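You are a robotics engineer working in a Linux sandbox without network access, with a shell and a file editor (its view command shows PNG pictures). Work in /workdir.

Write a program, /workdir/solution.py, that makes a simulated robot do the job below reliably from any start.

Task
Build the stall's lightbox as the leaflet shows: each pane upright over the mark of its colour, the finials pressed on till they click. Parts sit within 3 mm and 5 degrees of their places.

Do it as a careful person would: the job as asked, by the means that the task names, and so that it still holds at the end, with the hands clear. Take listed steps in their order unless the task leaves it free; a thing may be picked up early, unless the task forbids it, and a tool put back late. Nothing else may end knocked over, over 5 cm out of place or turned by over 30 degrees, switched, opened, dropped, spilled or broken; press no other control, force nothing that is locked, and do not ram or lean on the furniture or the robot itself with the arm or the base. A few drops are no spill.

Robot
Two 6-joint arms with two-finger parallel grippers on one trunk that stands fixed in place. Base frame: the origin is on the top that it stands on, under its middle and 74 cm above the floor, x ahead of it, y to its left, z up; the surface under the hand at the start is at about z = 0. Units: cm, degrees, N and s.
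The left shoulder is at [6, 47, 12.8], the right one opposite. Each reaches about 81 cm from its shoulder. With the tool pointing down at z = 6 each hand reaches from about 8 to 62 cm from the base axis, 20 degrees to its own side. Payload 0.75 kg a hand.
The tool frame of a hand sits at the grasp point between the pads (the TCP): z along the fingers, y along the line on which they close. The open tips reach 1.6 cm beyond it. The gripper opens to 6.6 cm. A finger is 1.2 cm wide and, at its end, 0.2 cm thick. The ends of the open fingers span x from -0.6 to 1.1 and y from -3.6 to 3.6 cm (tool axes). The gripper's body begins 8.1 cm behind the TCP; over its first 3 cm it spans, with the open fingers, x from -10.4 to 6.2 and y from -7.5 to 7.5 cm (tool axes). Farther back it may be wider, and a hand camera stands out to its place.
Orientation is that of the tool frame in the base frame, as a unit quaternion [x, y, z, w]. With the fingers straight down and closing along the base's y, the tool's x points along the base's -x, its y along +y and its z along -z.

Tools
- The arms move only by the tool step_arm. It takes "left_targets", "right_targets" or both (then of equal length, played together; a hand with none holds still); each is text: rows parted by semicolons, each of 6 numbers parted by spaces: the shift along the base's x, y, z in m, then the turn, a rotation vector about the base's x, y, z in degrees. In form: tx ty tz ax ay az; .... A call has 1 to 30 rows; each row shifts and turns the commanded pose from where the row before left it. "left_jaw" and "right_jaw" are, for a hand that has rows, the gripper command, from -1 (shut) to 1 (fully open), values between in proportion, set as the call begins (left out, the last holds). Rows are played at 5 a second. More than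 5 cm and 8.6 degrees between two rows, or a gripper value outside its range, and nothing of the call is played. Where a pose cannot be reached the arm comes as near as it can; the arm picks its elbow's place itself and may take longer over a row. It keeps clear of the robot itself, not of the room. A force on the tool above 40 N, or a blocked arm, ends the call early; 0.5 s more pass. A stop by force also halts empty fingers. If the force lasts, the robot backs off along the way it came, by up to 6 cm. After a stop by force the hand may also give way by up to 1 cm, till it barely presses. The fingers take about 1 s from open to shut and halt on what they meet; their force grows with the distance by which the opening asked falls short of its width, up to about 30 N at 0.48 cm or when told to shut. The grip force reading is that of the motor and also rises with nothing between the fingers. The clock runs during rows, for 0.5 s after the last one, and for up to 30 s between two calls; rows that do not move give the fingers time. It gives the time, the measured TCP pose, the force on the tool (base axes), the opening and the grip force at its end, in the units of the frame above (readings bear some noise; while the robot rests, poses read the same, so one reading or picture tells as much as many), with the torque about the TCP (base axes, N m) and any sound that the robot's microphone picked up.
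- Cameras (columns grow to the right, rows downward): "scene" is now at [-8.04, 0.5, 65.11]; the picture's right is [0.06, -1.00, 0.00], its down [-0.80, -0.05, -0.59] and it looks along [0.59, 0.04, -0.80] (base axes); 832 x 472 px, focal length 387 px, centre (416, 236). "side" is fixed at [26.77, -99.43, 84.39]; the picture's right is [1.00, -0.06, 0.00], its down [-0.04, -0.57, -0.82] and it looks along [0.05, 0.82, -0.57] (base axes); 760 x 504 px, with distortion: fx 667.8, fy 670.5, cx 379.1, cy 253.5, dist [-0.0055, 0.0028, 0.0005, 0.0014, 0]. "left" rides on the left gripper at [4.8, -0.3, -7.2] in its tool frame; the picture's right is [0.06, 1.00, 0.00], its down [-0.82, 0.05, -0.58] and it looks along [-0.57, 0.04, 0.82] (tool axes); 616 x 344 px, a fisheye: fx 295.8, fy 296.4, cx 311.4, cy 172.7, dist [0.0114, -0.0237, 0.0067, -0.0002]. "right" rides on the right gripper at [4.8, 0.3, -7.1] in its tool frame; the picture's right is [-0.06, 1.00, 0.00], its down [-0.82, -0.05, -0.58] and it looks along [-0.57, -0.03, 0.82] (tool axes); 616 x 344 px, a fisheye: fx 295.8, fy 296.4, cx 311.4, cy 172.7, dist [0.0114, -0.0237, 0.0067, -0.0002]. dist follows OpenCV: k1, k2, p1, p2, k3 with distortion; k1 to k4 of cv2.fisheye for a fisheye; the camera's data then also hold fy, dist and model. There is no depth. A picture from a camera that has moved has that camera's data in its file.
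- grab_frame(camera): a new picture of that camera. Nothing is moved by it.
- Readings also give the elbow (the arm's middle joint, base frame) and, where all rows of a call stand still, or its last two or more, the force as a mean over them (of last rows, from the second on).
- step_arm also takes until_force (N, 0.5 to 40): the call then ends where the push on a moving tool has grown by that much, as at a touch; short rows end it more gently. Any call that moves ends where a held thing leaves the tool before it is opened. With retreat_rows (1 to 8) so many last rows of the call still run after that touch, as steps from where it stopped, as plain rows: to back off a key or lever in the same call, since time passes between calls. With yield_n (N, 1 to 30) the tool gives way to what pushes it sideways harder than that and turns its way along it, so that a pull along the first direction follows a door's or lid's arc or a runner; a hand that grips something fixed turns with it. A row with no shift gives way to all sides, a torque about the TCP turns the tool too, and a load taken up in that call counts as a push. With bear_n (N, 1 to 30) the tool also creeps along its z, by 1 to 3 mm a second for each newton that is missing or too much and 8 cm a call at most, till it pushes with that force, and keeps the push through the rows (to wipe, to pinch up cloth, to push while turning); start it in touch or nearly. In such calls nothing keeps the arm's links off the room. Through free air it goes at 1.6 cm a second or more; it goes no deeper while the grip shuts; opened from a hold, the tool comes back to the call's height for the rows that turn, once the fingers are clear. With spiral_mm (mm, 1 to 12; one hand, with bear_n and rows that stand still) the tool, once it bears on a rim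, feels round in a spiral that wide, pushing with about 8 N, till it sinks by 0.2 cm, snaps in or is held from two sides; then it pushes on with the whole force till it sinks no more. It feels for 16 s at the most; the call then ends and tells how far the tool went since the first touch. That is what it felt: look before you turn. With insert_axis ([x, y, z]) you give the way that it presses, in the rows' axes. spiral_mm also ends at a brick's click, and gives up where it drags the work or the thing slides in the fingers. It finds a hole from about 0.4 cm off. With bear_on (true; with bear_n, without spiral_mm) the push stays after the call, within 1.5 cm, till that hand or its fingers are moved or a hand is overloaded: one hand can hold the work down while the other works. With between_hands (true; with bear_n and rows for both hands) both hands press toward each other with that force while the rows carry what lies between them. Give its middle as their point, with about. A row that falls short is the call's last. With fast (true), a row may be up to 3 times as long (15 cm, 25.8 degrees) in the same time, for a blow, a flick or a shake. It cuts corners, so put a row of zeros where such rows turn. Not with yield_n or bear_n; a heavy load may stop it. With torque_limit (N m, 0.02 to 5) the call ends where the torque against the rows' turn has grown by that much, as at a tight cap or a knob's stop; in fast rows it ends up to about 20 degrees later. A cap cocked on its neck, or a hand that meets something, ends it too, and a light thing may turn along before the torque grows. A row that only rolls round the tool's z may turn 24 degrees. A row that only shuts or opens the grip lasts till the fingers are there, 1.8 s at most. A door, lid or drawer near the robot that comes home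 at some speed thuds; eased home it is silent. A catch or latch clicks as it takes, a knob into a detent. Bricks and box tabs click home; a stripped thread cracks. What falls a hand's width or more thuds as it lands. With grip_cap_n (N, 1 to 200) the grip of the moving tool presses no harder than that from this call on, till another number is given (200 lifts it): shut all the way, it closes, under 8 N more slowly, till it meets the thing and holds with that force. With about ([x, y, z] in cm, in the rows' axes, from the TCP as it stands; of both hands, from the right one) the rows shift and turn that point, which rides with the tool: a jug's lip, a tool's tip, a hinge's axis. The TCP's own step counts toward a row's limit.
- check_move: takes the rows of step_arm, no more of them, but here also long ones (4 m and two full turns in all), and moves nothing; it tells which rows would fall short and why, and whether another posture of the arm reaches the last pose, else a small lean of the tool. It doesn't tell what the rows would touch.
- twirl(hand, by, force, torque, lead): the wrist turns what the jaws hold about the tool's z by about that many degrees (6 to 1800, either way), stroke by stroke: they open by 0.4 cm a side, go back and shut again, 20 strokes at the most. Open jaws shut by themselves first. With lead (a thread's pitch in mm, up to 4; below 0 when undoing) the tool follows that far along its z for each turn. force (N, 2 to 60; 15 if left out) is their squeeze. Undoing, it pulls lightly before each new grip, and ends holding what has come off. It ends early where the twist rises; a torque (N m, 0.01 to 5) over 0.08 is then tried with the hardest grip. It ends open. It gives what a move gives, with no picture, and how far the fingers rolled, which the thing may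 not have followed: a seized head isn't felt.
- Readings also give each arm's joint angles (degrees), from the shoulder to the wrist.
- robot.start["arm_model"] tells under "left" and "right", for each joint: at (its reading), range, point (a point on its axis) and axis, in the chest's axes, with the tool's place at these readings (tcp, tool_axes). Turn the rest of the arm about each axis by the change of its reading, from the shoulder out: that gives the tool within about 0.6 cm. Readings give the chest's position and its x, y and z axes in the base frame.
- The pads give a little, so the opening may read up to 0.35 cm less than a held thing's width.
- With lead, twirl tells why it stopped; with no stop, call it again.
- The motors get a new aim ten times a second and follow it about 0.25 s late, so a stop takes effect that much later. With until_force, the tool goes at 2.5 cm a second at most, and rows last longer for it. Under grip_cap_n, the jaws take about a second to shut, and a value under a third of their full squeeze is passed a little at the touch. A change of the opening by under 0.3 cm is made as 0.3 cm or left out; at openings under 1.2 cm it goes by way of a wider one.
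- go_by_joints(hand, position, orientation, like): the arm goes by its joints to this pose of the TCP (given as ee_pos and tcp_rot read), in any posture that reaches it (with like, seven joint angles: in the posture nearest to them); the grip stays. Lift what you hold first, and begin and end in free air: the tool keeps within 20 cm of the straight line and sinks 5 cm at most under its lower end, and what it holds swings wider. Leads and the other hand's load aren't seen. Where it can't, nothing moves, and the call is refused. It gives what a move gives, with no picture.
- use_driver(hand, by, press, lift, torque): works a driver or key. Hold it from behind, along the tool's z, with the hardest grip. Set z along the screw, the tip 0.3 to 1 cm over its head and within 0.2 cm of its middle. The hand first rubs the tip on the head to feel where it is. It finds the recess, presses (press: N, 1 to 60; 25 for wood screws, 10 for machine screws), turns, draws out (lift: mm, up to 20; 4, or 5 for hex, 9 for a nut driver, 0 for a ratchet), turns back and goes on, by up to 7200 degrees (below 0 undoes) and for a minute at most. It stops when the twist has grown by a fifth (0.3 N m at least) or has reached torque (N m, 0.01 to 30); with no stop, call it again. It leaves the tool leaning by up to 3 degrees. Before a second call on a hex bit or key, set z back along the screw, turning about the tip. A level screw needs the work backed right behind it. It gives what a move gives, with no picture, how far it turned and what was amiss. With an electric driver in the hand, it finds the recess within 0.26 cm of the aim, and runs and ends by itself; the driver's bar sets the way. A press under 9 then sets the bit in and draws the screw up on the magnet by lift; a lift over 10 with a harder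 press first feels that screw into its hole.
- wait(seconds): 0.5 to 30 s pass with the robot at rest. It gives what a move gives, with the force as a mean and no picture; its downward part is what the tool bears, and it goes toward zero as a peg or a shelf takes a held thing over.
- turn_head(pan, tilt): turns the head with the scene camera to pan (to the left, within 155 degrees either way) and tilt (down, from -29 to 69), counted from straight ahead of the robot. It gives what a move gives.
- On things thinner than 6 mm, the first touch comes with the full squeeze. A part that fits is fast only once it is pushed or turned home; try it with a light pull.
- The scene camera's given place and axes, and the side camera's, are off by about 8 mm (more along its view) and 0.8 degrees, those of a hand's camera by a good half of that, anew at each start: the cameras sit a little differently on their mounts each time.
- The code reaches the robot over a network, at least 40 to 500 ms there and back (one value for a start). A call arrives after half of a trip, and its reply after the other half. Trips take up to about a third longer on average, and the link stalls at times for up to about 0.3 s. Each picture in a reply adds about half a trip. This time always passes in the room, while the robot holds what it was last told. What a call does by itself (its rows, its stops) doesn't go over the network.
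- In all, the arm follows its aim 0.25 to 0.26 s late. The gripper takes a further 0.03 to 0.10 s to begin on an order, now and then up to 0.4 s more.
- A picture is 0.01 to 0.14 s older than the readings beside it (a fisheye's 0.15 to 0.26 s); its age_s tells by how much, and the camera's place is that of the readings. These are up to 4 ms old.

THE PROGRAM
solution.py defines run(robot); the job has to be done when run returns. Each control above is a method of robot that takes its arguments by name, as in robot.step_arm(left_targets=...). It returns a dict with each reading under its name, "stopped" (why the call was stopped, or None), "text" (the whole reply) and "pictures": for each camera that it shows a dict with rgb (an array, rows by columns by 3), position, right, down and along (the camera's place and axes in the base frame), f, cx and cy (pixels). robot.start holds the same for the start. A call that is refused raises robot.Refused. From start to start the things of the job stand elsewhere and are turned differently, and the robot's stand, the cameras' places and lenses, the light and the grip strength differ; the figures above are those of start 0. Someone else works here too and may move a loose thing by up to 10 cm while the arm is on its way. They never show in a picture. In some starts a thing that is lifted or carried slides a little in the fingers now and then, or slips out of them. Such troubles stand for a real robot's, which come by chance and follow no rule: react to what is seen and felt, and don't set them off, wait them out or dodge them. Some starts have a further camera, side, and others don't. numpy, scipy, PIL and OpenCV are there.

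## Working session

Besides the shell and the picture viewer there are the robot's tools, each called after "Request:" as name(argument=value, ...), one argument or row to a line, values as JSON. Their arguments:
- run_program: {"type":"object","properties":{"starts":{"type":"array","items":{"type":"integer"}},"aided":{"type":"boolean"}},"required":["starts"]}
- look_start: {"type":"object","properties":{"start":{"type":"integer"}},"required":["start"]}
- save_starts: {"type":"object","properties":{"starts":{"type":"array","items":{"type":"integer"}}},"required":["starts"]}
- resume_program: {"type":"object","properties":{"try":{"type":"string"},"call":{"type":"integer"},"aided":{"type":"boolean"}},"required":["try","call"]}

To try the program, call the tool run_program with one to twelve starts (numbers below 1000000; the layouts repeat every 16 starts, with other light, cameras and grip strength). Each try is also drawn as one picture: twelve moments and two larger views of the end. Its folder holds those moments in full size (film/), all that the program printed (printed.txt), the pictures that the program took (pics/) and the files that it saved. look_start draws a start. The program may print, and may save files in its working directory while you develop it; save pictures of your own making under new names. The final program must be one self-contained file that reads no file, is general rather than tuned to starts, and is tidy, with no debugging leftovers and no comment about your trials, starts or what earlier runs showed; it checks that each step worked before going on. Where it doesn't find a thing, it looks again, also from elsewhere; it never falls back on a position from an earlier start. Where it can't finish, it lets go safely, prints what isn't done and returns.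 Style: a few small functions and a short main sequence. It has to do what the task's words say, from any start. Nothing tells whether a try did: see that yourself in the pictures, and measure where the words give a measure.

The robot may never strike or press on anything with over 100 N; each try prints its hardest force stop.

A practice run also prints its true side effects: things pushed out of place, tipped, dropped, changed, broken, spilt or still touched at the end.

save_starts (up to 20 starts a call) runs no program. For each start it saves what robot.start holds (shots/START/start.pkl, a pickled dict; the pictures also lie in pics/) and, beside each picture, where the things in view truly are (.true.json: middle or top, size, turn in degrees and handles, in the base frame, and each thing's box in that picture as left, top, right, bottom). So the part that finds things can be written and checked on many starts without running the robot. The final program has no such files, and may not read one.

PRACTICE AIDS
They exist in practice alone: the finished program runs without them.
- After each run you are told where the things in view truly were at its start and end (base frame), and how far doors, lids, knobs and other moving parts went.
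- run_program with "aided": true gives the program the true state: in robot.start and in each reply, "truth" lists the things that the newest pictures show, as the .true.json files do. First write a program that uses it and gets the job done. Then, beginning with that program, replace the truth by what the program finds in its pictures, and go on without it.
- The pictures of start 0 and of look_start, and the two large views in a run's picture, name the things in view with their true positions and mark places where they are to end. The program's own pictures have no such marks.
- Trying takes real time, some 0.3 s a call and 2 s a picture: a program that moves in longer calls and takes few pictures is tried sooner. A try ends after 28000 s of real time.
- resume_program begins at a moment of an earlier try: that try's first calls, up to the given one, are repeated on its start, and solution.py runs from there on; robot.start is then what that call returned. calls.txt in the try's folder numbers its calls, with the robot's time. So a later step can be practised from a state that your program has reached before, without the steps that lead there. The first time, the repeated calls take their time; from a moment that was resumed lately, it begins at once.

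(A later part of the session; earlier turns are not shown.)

```bash
cd /workdir; ls; ls dev src; wc -l src/*.py; cat dev/mk.sh
```

```text
__pycache__
dev
m0.png
m1.png
pics
runs
shots
sol_035.py
solution.py
src
src_030
src_031
src_032
src_035
start0
tab.py
v.png
v2.png
dev:
base0.py
base1.py
cal.pkl
cam0.py
dbg.py
draw.py
dry.py
e10.py
e11.py
e2.py
e3.py
e4.py
e5.py
e6.py
e7.py
e8.py
e9.py
fall1.py
fall2.py
falls.py
flat1.py
flat2.py
full.py
guard.py
kin.py
lib.py
mk.sh
mont.py
pl0.py
plot.py
refit.py
res1.py
sub.py
t1.py
t10.py
t11.py
t12.py
t13.py
t14.py
t15.py
t16.py
t17.py
t18.py
t19.py
t2.py
t20.py
t21.py
t22.py
t23.py
t24.py
t25.py
t26.py
t27.py
t28.py
t29.py
t3.py
t30.py
t31.py
t32.py
t33.py
t34.py
t35.py
t36.py
t37.py
t38.py
t39.py
t4.py
t40.py
t41.py
t42.py
t43.py
t44.py
t45.py
t46.py
t47.py
t48.py
t5.py
t50.py
t51.py
t52.py
t53.py
t54.py
t55.py
t56.py
t57.py
t58.py
t59.py
t6.py
t7.py
t8.py
t9.py
t9b.py

src:
a_geom.py
b_arm.py
c_parts.py
d_vision.py
e_bench.py
f_survey.py
g_plan.py
h_handle.py
hz_fallen.py
i_main.py
    94 src/a_geom.py
   192 src/b_arm.py
   104 src/c_parts.py
   354 src/d_vision.py
   212 src/e_bench.py
   366 src/f_survey.py
   201 src/g_plan.py
   394 src/h_handle.py
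   149 src/hz_fallen.py
   112 src/i_main.py
  2178 total
#!/bin/bash
# mk.sh [dev files...]: solution.py = sources + practice-only files
cd /workdir; cat src/*.py "$@" > solution.py; python3 -m py_compile solution.py
```

```bash
cd /workdir; cat src/hz_fallen.py; cat src/i_main.py
```

```text
# ---------------------------------------------------------------- a pane that has fallen

# From the middle between the fingertips to the tool, and the opening with which they go round a fallen pane's edge.
TIPS, SCOOP_OPENING = shift(-PAD, 0, -1.6), 3.2
# How far past a thing the tool is aimed in order to lean on it, and the slant to which a flat pane is raised.
LEAN, RAISED = 0.5, 100


@functools.cache
def scoops():
    """Grasps round a pane's edges: as the fingers come, skewed so that the hand keeps off the ground; as they
    end, once the pane is lifted; and what each costs."""
    rows = []
    for k, along, skew, slant, depth, flip in itertools.product(
            range(4), (-0.7, -0.35, 0, 0.35, 0.7), range(-40, 41, 10), range(-50, 51, 25), (1.4, 2.2), (0, 180)):
        edge = PANE_MIDDLE @ turn(0, 90 * k) @ shift(0, along * PANE_SIZE[1 + k % 2] / 2, -PANE_SIZE[2 - k % 2] / 2) @ turn(2, 90)
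        hand = shift(z=depth) @ turn(1, slant) @ turn(2, flip) @ TIPS
        rows.append((edge @ turn(0, skew) @ shift(y=np.clip(skew / 25, -0.95, 0.95)) @ hand, edge @ hand,
                     abs(along) + abs(skew) / 20 + abs(slant) / 50 - depth))
    return [np.array(column) for column in zip(*rows)]


def take_up(bench, arm, pane, grasp):
    """Lifts a fallen pane on which the fingers have closed."""
    pane.origin, pane.tries = pane.pose, 0
    arm.held, arm.grip = pane, inv(grasp)
    arm.creep(LIFT @ arm.tool())
    lift(bench, arm)
    check_grip(bench, arm)


def scoop(bench, pane):
    """Takes a pane by an edge that has room for a finger under it; False if there is none."""
    skewed, square, cost = scoops()
    costs = [cost + rate_picks(bench, arm, pane, [pane.pose], skewed, SCOOP_OPENING)[0] for arm in bench.arms]
    if np.isinf(costs).all():
        return False
    k, g = np.unravel_index(np.argmin(costs), np.shape(costs))
    arm, at = bench.arms[k], pane.pose @ skewed[g]
    bench.make_way(arm, arm.posture(np.array([at @ BACK, at, LIFT @ at])))
    close_on(bench, arm, pane, skewed[g], SCOOP_OPENING)
    take_up(bench, arm, pane, square[g])
    return True


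def near_edge(y, length, rise):
    """The free edge of a pane whose other edge is at the board's front; z points into the pane, y out of its upper face."""
    return shift(-BOARD_HALF[0], y, PANE_SIZE[0] / 2) @ turn(1, rise) @ shift(-length) @ turn(1, 90) @ turn(2, 90)


def prying(y, length, rise, flip):
    """The tool with the tip of its lower finger on that edge."""
    return near_edge(y, length, rise) @ turn(0, 65 - 0.35 * rise) @ shift(y=SCOOP_OPENING / 2) @ turn(2, flip) @ TIPS


def slide_way(pane, berth):
    """Level moves that bring a flat pane off the board, along its front and up to a berth there."""
    start, end = pane.middle[:2], (berth @ PANE_MIDDLE)[:2, 3]
    yaw, out = (heading(berth[:, 2]) - heading(pane.pose[:, 2]) + 180) % 360 - 180, -BOARD_HALF[0] - 8.3
    corners = np.array([[*start, 0], [out, start[1], 0], [out, end[1], yaw], [end[0] + 2 * LEAN, end[1], yaw]])
    return np.array([shift(x, y) @ turn(2, a) @ shift(*-start)
                     for x, y, a in np.linspace(corners[:-1], corners[1:], 4, axis=1).reshape(-1, 3)])


def berths(bench, pane):
    """Where a flat pane can be raised: the cost, its pose there, its length, and the hand with its flip."""
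    for y, k, arm, flip in itertools.product(range(-34, 35, 4), range(4), bench.arms, (0, 180)):
        length = PANE_SIZE[2 - k % 2]
        stations = [shift(-1, 0, 0.4) @ prying(y, length, rise, flip)[None] for rise in np.linspace(0, RAISED, 5)]
        cost = rate(bench, arm, pane, stations, [SCOOP_OPENING] * 5)[0]
        if np.isfinite(cost):
            lie = turn(2, 90 * k) @ turn(1, -90 * np.sign(pane.pose[2, 0])) @ inv(PANE_MIDDLE)
            yield cost, shift(-BOARD_HALF[0] - length / 2, y, PANE_SIZE[0] / 2) @ lie, length, arm, flip


def rate_slide(bench, pane, berth):
    """The cost of sliding a flat pane to a berth with two fingertips on its middle, the hand for it, and its poses."""
    way = slide_way(pane, berth)
    at = way[:, None] @ shift(*pane.middle + 0.2 * Z) @ turn(2, np.arange(0, 360, 30.0)) @ DOWN @ TIPS
    costs = [rate(bench, arm, pane, list(at), [5] * len(at)) + 10 * np.abs(at[0, :, :3, 1] @ pane.pose[:3, 0]) for arm in bench.arms]
    k, g = np.unravel_index(np.argmin(costs), np.shape(costs))
    snags = box_distance(apply(way @ pane.pose @ PANE_MIDDLE, rim(0)), bench.obstacles(pane)[len(FLOOR):]).min((1, 2)) < 0.5
    effort = norm(gap_between(pane.pose @ PANE_MIDDLE, berth @ PANE_MIDDLE) / [20, 20, 20, 60, 60, 60])
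    return costs[k][g] + snags.sum() + effort, bench.arms[k], at[:, g]


def slide_flat(bench, arm, poses):
    """Leans on a flat pane with both fingertips and takes it along through these poses."""
    bench.make_way(arm, arm.posture(poses))
    bench.travel(arm, arm.posture(poses[0] @ BACK), opening=5)
    arm.at_work = True
    arm.settle(shift(z=0.8) @ poses[0], within=0.15)
    arm.creep(shift(z=-LEAN) @ poses[0], learn=0)
    for start, end in zip(poses, poses[1:]):
        v = gap_between(start, end)
        for share in np.linspace(0, 1, int(np.ceil(norm(v / [2.5, 2.5, 1, 1, 1, 12]) - 0.01)) + 1)[1:]:
            arm.creep(shift(z=arm.tool()[2, 3] - LEAN - start[2, 3]) @ moved(start, share * v), learn=0)
    arm.creep(arm.tool() @ BACK, learn=0)
    arm.at_work = False


def pry_up(bench, arm, pane, berth, length, flip):
    """Pushes a flat pane against the board with one fingertip and swings it up, till it tips onto the other finger."""
    y, tip = pane.middle[1], apply(inv(TIPS) @ turn(2, flip), -SCOOP_OPENING / 2 * Y)
    start = prying(y, length + 1.6, 0, flip)
    bench.travel(arm, arm.posture(start @ BACK), opening=SCOOP_OPENING)
    arm.at_work = True
    arm.settle(shift(z=0.7) @ start, within=0.15)
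    arm.creep(shift(z=-LEAN) @ start, learn=0)
    table = shift(z=arm.tool()[2, 3] - start[2, 3] + 0.15)
    arm.settle(table @ start)
    for radius in length + np.array([0.8, 0.1, -0.8]):
        arm.creep(table @ prying(y, radius, 0, flip), learn=0.6 * (radius > length + 0.5))
    for rise in (3, 7, *np.linspace(14, RAISED, 12)):
        radius = norm(apply(inv(table @ near_edge(y, 0, 0)) @ arm.tool(), tip)[1:])
        if radius < length - 1.5:
            bench.lose(pane, 'has slipped off the fingertip')
        arm.creep(table @ prying(y, radius - LEAN, rise, flip), learn=0)
    edge, grasp = table @ near_edge(y, radius, RAISED), shift(z=2.3) @ turn(2, flip) @ TIPS
    for aside in (0, -1.3):
        arm.creep(shift(*aside * edge[:3, 1]) @ table @ prying(y, radius + 0.5, RAISED, flip), learn=0)
    arm.creep(edge @ grasp, learn=0)
    arm.jaws(0)
    take_up(bench, arm, pane, inv(shift(y=y - (berth @ PANE_MIDDLE)[1, 3]) @ berth) @ near_edge(y, length, 0) @ grasp)


def stand_up(bench, pane):
    """Slides a flat pane to the board's front and raises it there."""
    options = [(rate_slide(bench, pane, berth), cost, berth, *rest) for cost, berth, *rest in berths(bench, pane)]
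    options = [option for option in options if np.isfinite(option[0][0])]
    if not options:
        return
    (_, slider, poses), _, berth, length, arm, flip = min(options, key=lambda option: option[0][0] + option[1])
    slide_flat(bench, slider, poses)
    pane.pose = berth
    bench.make_way(arm, arm.posture(np.array([prying(pane.middle[1], length, rise, flip) for rise in (0, 50, RAISED)])))
    aside = bench.look_at(cuboid(pane.boxes()[0]), Z, (19, 23, 27), [arm])
    if not sight(bench, arm, pane, [aside]) or differ(berth @ PANE_MIDDLE, pane.pose @ PANE_MIDDLE, 2.5, 12):
        bench.lose(pane, 'has not come along')
    pry_up(bench, arm, pane, berth, length, flip)


def rescue(bench, places):
    """Gets a pane for one of these places into a hand, if one has fallen and can be got at."""
    for pane in next_parts(bench, places):
        if pane.fallen and not any(arm.held for arm in bench.arms) and not scoop(bench, pane) and abs(pane.pose[2, 0]) > 0.9:
            stand_up(bench, pane)


# ---------------------------------------------------------------- the job

def get_bearings(bench):
    """Finds the plinth, calibrates both arms on it, and returns the colours of its marks."""
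    for arm in bench.arms:
        arm.follow([bench.rest_posture(arm)])
    for pan, tilt in ((0, 55), (15, 50), (-15, 60), (0, 45)):
        bench.robot.turn_head(pan=pan, tilt=tilt)
        if find_plinth(bench):
            break
    else:
        raise Trouble('the plinth cannot be found')
    views = []
    for arm in bench.arms:
        views += calibrate_on_plinth(bench, arm)
        bench.park(arm)
    return read_marks(views)


def leaflet(marks):
    """The steps in their order; the places of one step may be filled in any order."""
    far_first = CORNERS[[1, 2, 0, 3]]
    on_pin = shift(z=TENON + POST_BODY + ROOF_PLATE)
    panes = [Place('pane', colour, Q @ shift(PITCH, 0, PLINTH_TOP), POST_BODY) for Q, colour in zip(QUARTERS, marks)]
    return ([[Place('candle', None, shift(z=PLINTH_TOP), 0.8)]]
            + [[Place('post', None, corner, TENON)] for corner in far_first]
            + [panes, [Place('roof', None, shift(z=EAVES), PIN)]]
            + [[Place('finial', None, on_pin @ corner, PIN - ROOF_PLATE)] for corner in far_first])


def recover(bench, trouble):
    """Gets the hands clear of things after a setback; a part that is still held stays in its hand."""
    print('Setback: %s.' % trouble)
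    for arm in bench.arms:
        with contextlib.suppress(Trouble):
            if arm.held:
                arm.jaws(0)
                check_grip(bench, arm)
        with contextlib.suppress(Trouble):
            if arm.held and not arm.partner.held:
                lift(bench, arm)
            elif arm.at_work:
                let_go(arm)


def fill(bench, places):
    """Brings parts into these places, and tries again after each setback."""
    for _ in range(11 + 3 * len(places)):
        try:
            take_stock(bench)
            rescue(bench, places)
            plan = choose(bench, places)
            fetch(bench, plan)
            if plan.place:
                put_in(bench, plan)
                places = [place for place in places if place is not plan.place]
            elif plan.goal is not None:
                put_down(bench, plan.arm, plan.goal)
            if not places:
                return
        except Trouble as trouble:
            recover(bench, trouble)
    raise Trouble('a %s could not be put in' % places[0].kind)


def press_home(bench):
    """Presses finials from above till as many clicks have held; those that were not heard to click come first."""
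    finials = [part for part in bench.parts if part.kind == 'finial']
    for part in 3 * [part for part in finials if not part.clicked] + 2 * finials:
        if bench.clicks() >= len(finials):
            return
        try:
            press(bench, part)
        except Trouble as trouble:
            recover(bench, trouble)
    if bench.clicks() < len(finials):
        raise Trouble('a finial does not click')


def put_away(bench, arm):
    """Sets the held part back where it was taken from or, failing that, on a free spot."""
    part = arm.held
    spots = [part.origin, *free_spots(bench, part, lying(part.kind)), *free_spots(bench, part, np.eye(4))]
    costs = rate_picks(bench, arm, part, spots, inv(arm.grip)[None])
    put_down(bench, arm, spots[np.isfinite(costs).argmax()])


def stand_back(bench):
    """Puts away what a hand still holds, and parks both arms."""
    for arm in bench.arms:
        with contextlib.suppress(Trouble):
            if arm.held:
                put_away(bench, arm)
    for arm in bench.arms:
        with contextlib.suppress(Trouble):
            bench.park(arm)


def run(robot):
    bench = Bench(robot)
    try:
        for places in leaflet(get_bearings(bench)):
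            fill(bench, places)
        press_home(bench)
        print('The lightbox is built.')
    except Trouble as trouble:
        done = collections.Counter(part.kind for part in bench.parts if part.placed)
        todo = collections.Counter(kind for kind, _, count in KIT for _ in range(count)) - done
        print('Gave up: %s.' % trouble, *['Not in place: %d x %s.' % (count, kind) for kind, count in todo.items()])
    stand_back(bench)
```

```bash
cd /workdir; cat src/a_geom.py src/b_arm.py src/c_parts.py
```

```text
"""Builds the stall lightbox: candle, posts, panes, roof, finials.

Units are cm and degrees. Poses are 4x4 matrices in the plinth's frame: its origin is on the
table under the plinth's middle, its axes run along the plinth's sides. The plinth also serves
as the target on which both arms and their cameras are calibrated.
"""
import collections
import contextlib
import copy
import functools
import itertools

import cv2
import numpy as np
from scipy.ndimage import gaussian_filter1d
from scipy.optimize import least_squares
from scipy.spatial import KDTree
from scipy.spatial.distance import cdist
from scipy.spatial.transform import Rotation

X, Y, Z = np.eye(3)
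inv, norm = np.linalg.inv, np.linalg.norm


class Trouble(Exception):
    """A step did not work out."""


# ---------------------------------------------------------------- geometry

def shift(x=0.0, y=0.0, z=0.0):
    T = np.eye(4)
    T[:3, 3] = x, y, z
    return T


def turn(axis, degrees):
    """Turn about axis 0, 1 or 2; an array of angles gives an array of poses."""
    a = np.radians(degrees)
    T = np.zeros(np.shape(a) + (4, 4)) + np.eye(4)
    i, j = (axis + 1) % 3, (axis + 2) % 3
    T[..., i, i] = T[..., j, j] = np.cos(a)
    T[..., j, i], T[..., i, j] = np.sin(a), -np.sin(a)
    return T


def nudge(v):
    """Pose from a shift and a rotation vector in degrees; rows of them give an array of poses."""
    v = np.array(v, float)
    T = np.zeros(v.shape[:-1] + (4, 4)) + np.eye(4)
    T[..., :3, :3], T[..., :3, 3] = Rotation.from_rotvec(v[..., 3:], degrees=True).as_matrix(), v[..., :3]
    return T


def unnudge(T):
    return np.r_[T[:3, 3], Rotation.from_matrix(T[:3, :3]).as_rotvec(degrees=True)]


def gap_between(A, B):
    """Shift and turn, in the outer axes, that take pose A to pose B."""
    return np.r_[B[:3, 3] - A[:3, 3], unnudge(B @ inv(A))[3:]]


def moved(T, v):
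    """Pose T shifted, and turned about its own origin, in the outer axes."""
    return shift(*T[:3, 3]) @ nudge(v) @ shift(*-T[:3, 3]) @ T


def apply(T, points):
    """Points moved by a pose, or by each of an array of poses."""
    return np.asarray(points, float) @ np.swapaxes(T[..., :3, :3], -1, -2) + (T[:3, 3] if T.ndim == 2 else T[:, None, :3, 3])


def unit(v):
    return v / (norm(v, axis=-1, keepdims=True) + 1e-12)


def angle(a, b):
    return np.degrees(np.arccos(np.clip(unit(a) @ unit(b), -1, 1)))


def heading(v):
    return np.degrees(np.arctan2(v[1], v[0]))


def box_distance(points, boxes):
    """Distances of points (..., 3) from boxes, each a pose and three half sizes: (..., boxes)."""
    T = np.array([b[0] for b in boxes])
    local = (points @ np.hstack(T[:, :3, :3])).reshape(points.shape[:-1] + (-1, 3))
    out = np.abs(local - np.einsum('bi,bij->bj', T[:, :3, 3], T[:, :3, :3])) - [b[1] for b in boxes]
    return norm(np.maximum(out, 0), axis=-1) + np.minimum(out.max(-1), 0)


DOWN = turn(1, 180)


# ---------------------------------------------------------------- the arms

SIDES = {'left': 1, 'right': -1}
SHOULDER = (6.0, 47.0, 12.8)
CRANK, UPPER_ARM, FOREARM, HAND = 5.955, 30.0, 30.0, 20.0
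JOINT_RANGE = np.array([[-100, 120], [-70, 66], [22, 165], [-165, 165], [16, 121], [-168, 168]])
# By how many degrees each joint lags behind its aim.
FRICTION = np.array([0.33, 0.68, 0.45, 0.2, 0.12, 0.28])
# The largest miss of the tool, as a shift and a turn, that is put down to its sag.
LEARNABLE = np.r_[[0.8] * 3, [1.5] * 3]
OPEN, PAD = 6.6, 0.35
# Spheres (x, y, z, radius) that cover the links.
UPPER_ARM_BALLS = np.array([[1.5, 0, z, 4.5] for z in (10, 17, 24, 30)])
FOREARM_BALLS = np.array([[0, 0, z, 3.8] for z in (0, 5, 10, 15, 20, 25)])
ARM_BALLS = len(UPPER_ARM_BALLS) + len(FOREARM_BALLS)
# The same in the tool frame: rail, motor and wrist, camera, bracket.
HAND_BALLS = np.array([[x, y, -9.9, 1.9] for x in (-1.3, 1.3) for y in (-5.7, -3, 0, 3, 5.7)]
                      + [[0, 0, z, 3.8] for z in (-13, -16.5, -20)]
                      + [[5.2, 0, -8.2, 1.7], [3.6, 0, -10.5, 1.5], [-4.5, 0, -12.5, 2.4]]
                      + [[-7.9, y, z, 2.6] for y in (-0.8, 0.8) for z in (-10.7, -12.6)])
# The same for one finger, with y counted from its pad.
FINGER_BALLS = np.array([[0, 0.15, 1.1, 0.5], [0, 0.3, 0.3, 0.6], [0.3, 0.5, -0.8, 0.7], [-0.3, 0.5, -0.8, 0.7],
                         [0.6, 0.8, -2.2, 0.9], [-0.6, 0.8, -2.2, 0.9], [1.1, 1.2, -4, 1.2],
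                         [-1.1, 1.2, -4, 1.2], [1.3, 1.6, -6.4, 1.7], [-1.3, 1.6, -6.4, 1.7]]) + [PAD, 0, 0, 0]
# How far joint zeros, the camera's mount and the arm's foot may be off.
CALIBRATION_SPREAD = np.r_[1.2, 1, 1, 2.5, 1.5, 1.5, [0.5] * 3, [0.5] * 3, 2, 1.5, 0.2, 0.3, 0.3, 1]


def links(side, q):
    """Poses of the shoulder, the elbow and the tool in the base frame, for one or many postures."""
    q = np.moveaxis(np.asarray(q, float), -1, 0)
    shoulder = shift(SHOULDER[0], side * SHOULDER[1], SHOULDER[2]) @ turn(2, -side * q[0]) @ turn(1, q[1])
    elbow = shoulder @ shift(CRANK, 0, UPPER_ARM) @ turn(1, q[2])
    wrist = elbow @ shift(z=FOREARM) @ turn(2, -side * q[3]) @ turn(1, q[4]) @ turn(2, -side * q[5])
    return shoulder, elbow, wrist @ shift(z=HAND)


def joints(side, T):
    """The elbow-up postures for tool poses in the base frame; NaN where they are out of reach."""
    w = T[..., :3, 3] - HAND * T[..., :3, 2] - np.multiply(SHOULDER, (1, side, 1))
    x, y, z = np.moveaxis(w, -1, 0)
    upper, kink = np.hypot(CRANK, UPPER_ARM), np.arctan2(CRANK, UPPER_ARM)
    cos = (x * x + y * y + z * z - upper ** 2 - FOREARM ** 2) / (2 * upper * FOREARM)
    bend = np.arccos(np.where(np.abs(cos) <= 1, cos, np.nan))
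    swing = np.arctan2(y, x)
    lean = np.arctan2(np.hypot(x, y), z) - np.arctan2(FOREARM * np.sin(bend), upper + FOREARM * cos)
    W = turn(1, -np.degrees(lean + bend)) @ turn(2, -np.degrees(swing)) @ T
    return np.degrees(np.stack([-side * swing, lean - kink, bend + kink, -side * np.arctan2(W[..., 1, 2], W[..., 0, 2]),
                                np.arccos(np.clip(W[..., 2, 2], -1, 1)),
                                -side * np.arctan2(W[..., 2, 1], -W[..., 2, 0])], -1))


def slack(q):
    """Degrees left to the nearest joint limit; those of a nearly straight elbow give little reach and count less.

    The wrist also has to keep off the axis round which the shoulder swings.
    """
    spare = np.minimum((q - JOINT_RANGE[:, 0]) * [1, 1, 0.3, 1, 1, 1], JOINT_RANGE[:, 1] - q)
    lean, bend = np.radians(q[..., 1]), np.radians(q[..., 2])
    off_axis = UPPER_ARM * np.sin(lean) + CRANK * np.cos(lean) + FOREARM * np.sin(lean + bend)
    return np.nan_to_num(np.minimum(spare.min(-1), 2 * (off_axis - 8)), nan=-99)


def read_pose(reply, name):
    T = shift(*reply[name + '_ee_pos'])
    T[:3, :3] = Rotation.from_quat(reply[name + '_tcp_rot']).as_matrix()
    return T


def camera_pose(picture):
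    T = shift(*picture['position'])
    T[:3, :3] = Rotation.from_matrix(np.column_stack([picture[k] for k in ('right', 'down', 'along')])).as_matrix()
    return T


def hand_balls(gap):
    finger = FINGER_BALLS + [0, gap / 2, 0, 0]
    return np.vstack([finger, finger * [1, -1, 1, 1], HAND_BALLS])


class Arm:
    """One arm: its calibrated kinematics, its commanded and measured joints, and what it holds."""

    def __init__(self, robot, name):
        self.robot, self.name, self.side = robot, name, SIDES[name]
        self.held, self.grip, self.open_view, self.partner = None, None, None, None
        self.at_work, self.clicks = False, 0
        self.read(robot.start)
        self.aim, self.bias, self.base = self.q, np.zeros(6), np.eye(4)
        self.nominal_mount = inv(read_pose(robot.start, name)) @ camera_pose(robot.start['pictures'][name])
        self.error = np.zeros(18)
        self.sightings, self.finger_sightings = [], []

    def read(self, reply):
        told = np.array(reply[self.name + '_joint angles'])[[0, 1, 3, 4, 5, 6]]
        fine = joints(self.side, read_pose(reply, self.name))
        self.q = fine if np.abs(fine - told).max() < 1 else told
        self.gap = reply[self.name + '_finger_gap']
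        self.force = np.array(reply[self.name + '_force'])
        if self.held:
            self.held.pose = self.tool() @ self.grip

    def foot(self, error=None):
        return nudge((self.error if error is None else error)[12:]) @ self.base

    def pedestal(self):
        return self.foot() @ shift(SHOULDER[0], self.side * SHOULDER[1], 10), np.array([7, 7, 10])

    def mount(self, error=None):
        return self.nominal_mount @ nudge((self.error if error is None else error)[6:12])

    def tool(self, q=None, error=None):
        q, error = self.q if q is None else q, self.error if error is None else error
        return self.foot(error) @ links(self.side, q + error[:6])[2]

    def posture(self, T):
        return joints(self.side, inv(self.foot()) @ T) - self.error[:6]

    def balls(self, q, gap=None, load=None):
        """Centres (postures, n, 3) and radii (n) of spheres that cover the arm and a load."""
        hand = np.vstack([hand_balls(self.gap if gap is None else gap)] + ([] if load is None else [load]))
        sets, poses = (UPPER_ARM_BALLS, FOREARM_BALLS, hand), links(self.side, np.atleast_2d(q) + self.error[:6])
        centres = [apply(self.foot() @ T, b[:, :3]) for T, b in zip(poses, sets)]
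        return np.concatenate(centres, 1), np.vstack(sets)[:, 3]

    def play(self, postures, opening=None, **options):
        """Sends postures as rows, one after the other."""
        if (slack(np.array(postures)) < -3).any():
            raise Trouble('a pose is out of the %s arm\'s reach' % self.name)
        lead_in = np.linspace(self.aim, postures[0], int(np.abs(postures[0] - self.aim).sum() / 4) + 1, endpoint=False)
        plan = np.vstack([lead_in, postures])
        poses = links(self.side, plan)[2]
        rows = [' '.join('%.7f' % v for v in gap_between(a, b) / [100, 100, 100, 1, 1, 1])
                for a, b in zip(poses, poses[1:])]
        if opening is not None:
            options[self.name + '_jaw'] = float(np.clip(2 * opening / OPEN - 1, -1, 1))
        for i in range(0, len(rows), 30):
            try:
                reply = self.robot.step_arm(**{self.name + '_targets': '; '.join(rows[i:i + 30])}, **options)
            except self.robot.Refused as refusal:
                self.aim = plan[i]
                raise Trouble('a move was refused: %s' % refusal)
            self.read(reply)
            self.partner.read(reply)
            sounds = reply['text'].partition('heard')[2]
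            self.clicks += sounds.count('snap') + sounds.count('click') - sounds.count('pop')
            if reply['stopped'] or np.abs(self.q - plan[min(i + 30, len(rows))]).max() > 3 and 'out of reach' in reply['text']:
                self.aim = self.q
                raise Trouble('the %s arm was stopped: %s' % (self.name, reply['stopped'] or 'out of reach'))
        self.aim = np.array(postures[-1], float)

    def follow(self, corners, speed=1.0, **options):
        """Moves through postures along straight lines in joint space, easing in and out."""
        corners = np.vstack([self.aim, corners])
        dense = np.vstack([np.linspace(a, b, 40, endpoint=False) for a, b in zip(corners, corners[1:])] + [corners[-1]])
        T = links(self.side, dense)[2]
        turned = np.degrees(norm(np.diff(T[:, :3, :3], axis=0), axis=(1, 2))) / np.sqrt(2)
        cost = np.max([norm(np.diff(T[:, :3, 3], axis=0), axis=1) / 3.5, turned / 6.4,
                       np.abs(np.diff(dense, axis=0)).max(1) / 9], axis=0)
        way = np.r_[0, np.cumsum(cost + 1e-9)] / speed
        steps = np.r_[0.5, np.ones(max(0, int(np.ceil(way[-1] - 1)))), 0.5]
        marks = np.cumsum(steps) / steps.sum() * way[-1]
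        self.play(np.column_stack([np.interp(marks, way, column) for column in dense.T]), **options)
        lag = 0.7 * FRICTION * np.clip((corners[-1] - corners[-2]) / 2, -1, 1)
        self.bias = gap_between(self.tool(), self.tool(self.aim - lag))

    def creep(self, T, learn=0.6, **options):
        """Moves the tool along a straight line, aiming off by its bias and leading each joint by its friction.

        In free air, `learn` is the share of the miss at the end that is added to the bias.
        """
        start = self.tool()
        v = gap_between(start, T)
        rows = int(np.ceil(max(2, norm(v[:3]) / 0.8 + 1.5, norm(v[3:]) / 3)))
        shares = np.linspace(0, 1, rows + 1)
        path = self.posture(np.array([moved(moved(start, v * s), self.bias) for s in shares + 0.3 * shares * (1 - shares)]))
        way = np.clip(np.diff(path, axis=0) * rows / 0.12, -1, 1)
        self.play(path[1:] + FRICTION * way, **options)
        self.bias = self.bias + learn * np.clip(gap_between(self.tool(), T), -LEARNABLE, LEARNABLE)

    def settle(self, T, held=np.eye(4), within=0.07):
        """Creeps till the tool, or a point that rides with it, stands over its goal."""
        for _ in range(4):
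            self.creep(T)
            miss = gap_between(self.tool() @ held, T @ held)
            if norm(miss[:3] * [1, 1, 0.5]) < within:
                return

    def jaws(self, opening):
        self.play([self.aim] * int(2 + abs(opening - self.gap)), opening)


# ---------------------------------------------------------------- the kit

BOARD_TOP, PLINTH_TOP = 0.8, 3.9
BOARD_HALF, PLINTH_HALF, PITCH = (16.0, 40.0), 7.4, 5.45
TENON, POST_BODY, PIN, ROOF_PLATE = 1.6, 12.6, 1.9, 0.8
PANE_SIZE = (0.4, 10.0, 12.5)
EAVES = PLINTH_TOP + POST_BODY
COLOURS = ('pink', 'yellow', 'orange', 'green')
WIDTH = {'candle': 3.8, 'post': 1.8, 'pane': 0.4, 'roof': 2.05, 'finial': 1.7}


def block(x, y, z0, z1, at=(0, 0)):
    """A box with half sizes x and y that reaches from z0 to z1."""
    return shift(at[0], at[1], (z0 + z1) / 2), np.array([x, y, (z1 - z0) / 2])


# A part's origin is the middle of its foot, with z up when it is in place.
BLOCKS = {
    'candle': [block(1.8, 1.8, 0, 4.6), block(0.5, 0.5, 4.6, 6.7)],
    'post': [block(0.9, 0.9, TENON, TENON + POST_BODY), block(0.57, 0.57, 0, TENON),
             block(0.3, 0.3, TENON + POST_BODY, TENON + POST_BODY + PIN)],
    'pane': [block(PANE_SIZE[0] / 2, PANE_SIZE[1] / 2, 0, PANE_SIZE[2])],
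    'roof': [block(7.5, 7.5, 0, ROOF_PLATE), block(3.8, 3.8, ROOF_PLATE, 1.6), block(2.2, 2.2, 1.6, 3.0),
             block(0.9, 0.9, 3.0, 5.4)],
    'finial': [block(0.8, 0.8, 0, 2.6)],
}
PANE_MIDDLE = BLOCKS['pane'][0][0]


def cuboid(box):
    return apply(box[0], np.array(list(itertools.product((-1, 1), repeat=3))) * box[1])


def lathe(*profile):
    """Vertices of a round solid from pairs of radius and height."""
    return np.vstack([(turn(2, np.arange(20) * 18.0) @ [r, 0, z, 1])[:, :3] for r, z in profile])


# The convex solids whose outlines are looked for, with their paint.
SOLIDS = {
    'candle': [(lathe((1.9, 0), (1.9, 4.5)), 'wax'), (lathe((0.3, 4.7), (0.57, 5.3), (0.47, 5.9), (0.08, 6.7)), 'flame')],
    'post': [(cuboid(BLOCKS['post'][0]), 'wood'), (cuboid(BLOCKS['post'][1]), 'wood'),
             (lathe((0.35, 14.2), (0.35, 15.75), (0.17, 16.1)), 'brass')],
    'pane': [(cuboid(BLOCKS['pane'][0]), None)],
    'roof': [(cuboid(block(7.45, 7.45, 0, 0.7)), 'red'), (lathe((1.03, 3.0), (1.03, 4.4), (0.7, 5.4)), 'brass')],
    'finial': [(lathe((0.85, 0), (0.85, 1.6), (0.55, 2.15), (0.12, 2.6)), 'brass')],
}


class Part:
    def __init__(self, kind, pose, colour=None):
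        self.kind, self.pose, self.colour = kind, pose, colour
        self.placed = self.examined = self.clicked = False
        self.origin, self.tries = pose, 0
        self.spread = np.r_[0.5, 0.5, 0.1, 1, 1, 3]

    def edges(self, view):
        boxes = self.boxes() + self.holder()
        return [(*silhouette(view, self.pose, vertices), paint or self.colour, boxes[:k] + boxes[k + 1:])
                for k, (vertices, paint) in enumerate(SOLIDS[self.kind])]

    def __str__(self):
        return '%s %s' % (self.colour, self.kind) if self.kind == 'pane' else self.kind

    def boxes(self):
        return [(self.pose @ T, half) for T, half in BLOCKS[self.kind]]

    def holder(self):
        """A list with the box in which a post or a pane stands, if it is upright on the board."""
        if self.kind not in HOLDERS or self.pose[2, 2] < 0.9 or self.pose[2, 3] > BOARD_TOP + 0.8:
            return []
        T, half = HOLDERS[self.kind]
        return [(shift(*self.middle[:2], BOARD_TOP) @ turn(2, heading(self.pose[:, 0])) @ T, half)]

    @property
    def fallen(self):
        return self.kind == 'pane' and self.pose[2, 2] < 0.97

    @property
    def middle(self):
        return self.boxes()[0][0][:3, 3]

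    def balls(self, grip):
        """Spheres that cover the part, in the frame of a tool that holds it with that grip."""
        rows = []
        for T, half in BLOCKS[self.kind]:
            r = np.clip(half.min(), 0.7, 1.8)
            axes = [np.linspace(-1, 1, int(np.ceil(h / r / 1.2))) * (h - r) if h > 1.2 * r else [0] for h in half]
            rows += [np.r_[apply(grip @ T, p), r] for p in itertools.product(*axes)]
        return np.array(rows)


FLOOR = [block(100, 150, -10, 0), block(*BOARD_HALF, 0, BOARD_TOP)]
FURNITURE = [block(7.8, 7.8, 0, PLINTH_TOP),
             (shift(17, 0, 0) @ turn(1, 32) @ shift(3, 0, 16), np.array([3, 24, 16])),
             block(5, 150, 0, 120, (40, 0)), block(13, 11, 0, 9, (-2, -54))]
MAST = shift(0, 0, 0) @ turn(1, -9) @ shift(z=35), np.array([4, 4, 35])
HOLDERS = {'post': block(1.25, 1.25, 0, 1.9), 'pane': block(1.0, 3.9, 0, 2.0)}
# Room that is kept free as long as it is not known where the parts stand.
UNKNOWN = block(BOARD_HALF[0], BOARD_HALF[1], 0, 17.2)
QUARTERS = turn(2, np.arange(4) * 90.0)
CORNERS = QUARTERS @ shift(-PITCH, -PITCH, PLINTH_TOP - TENON)
```

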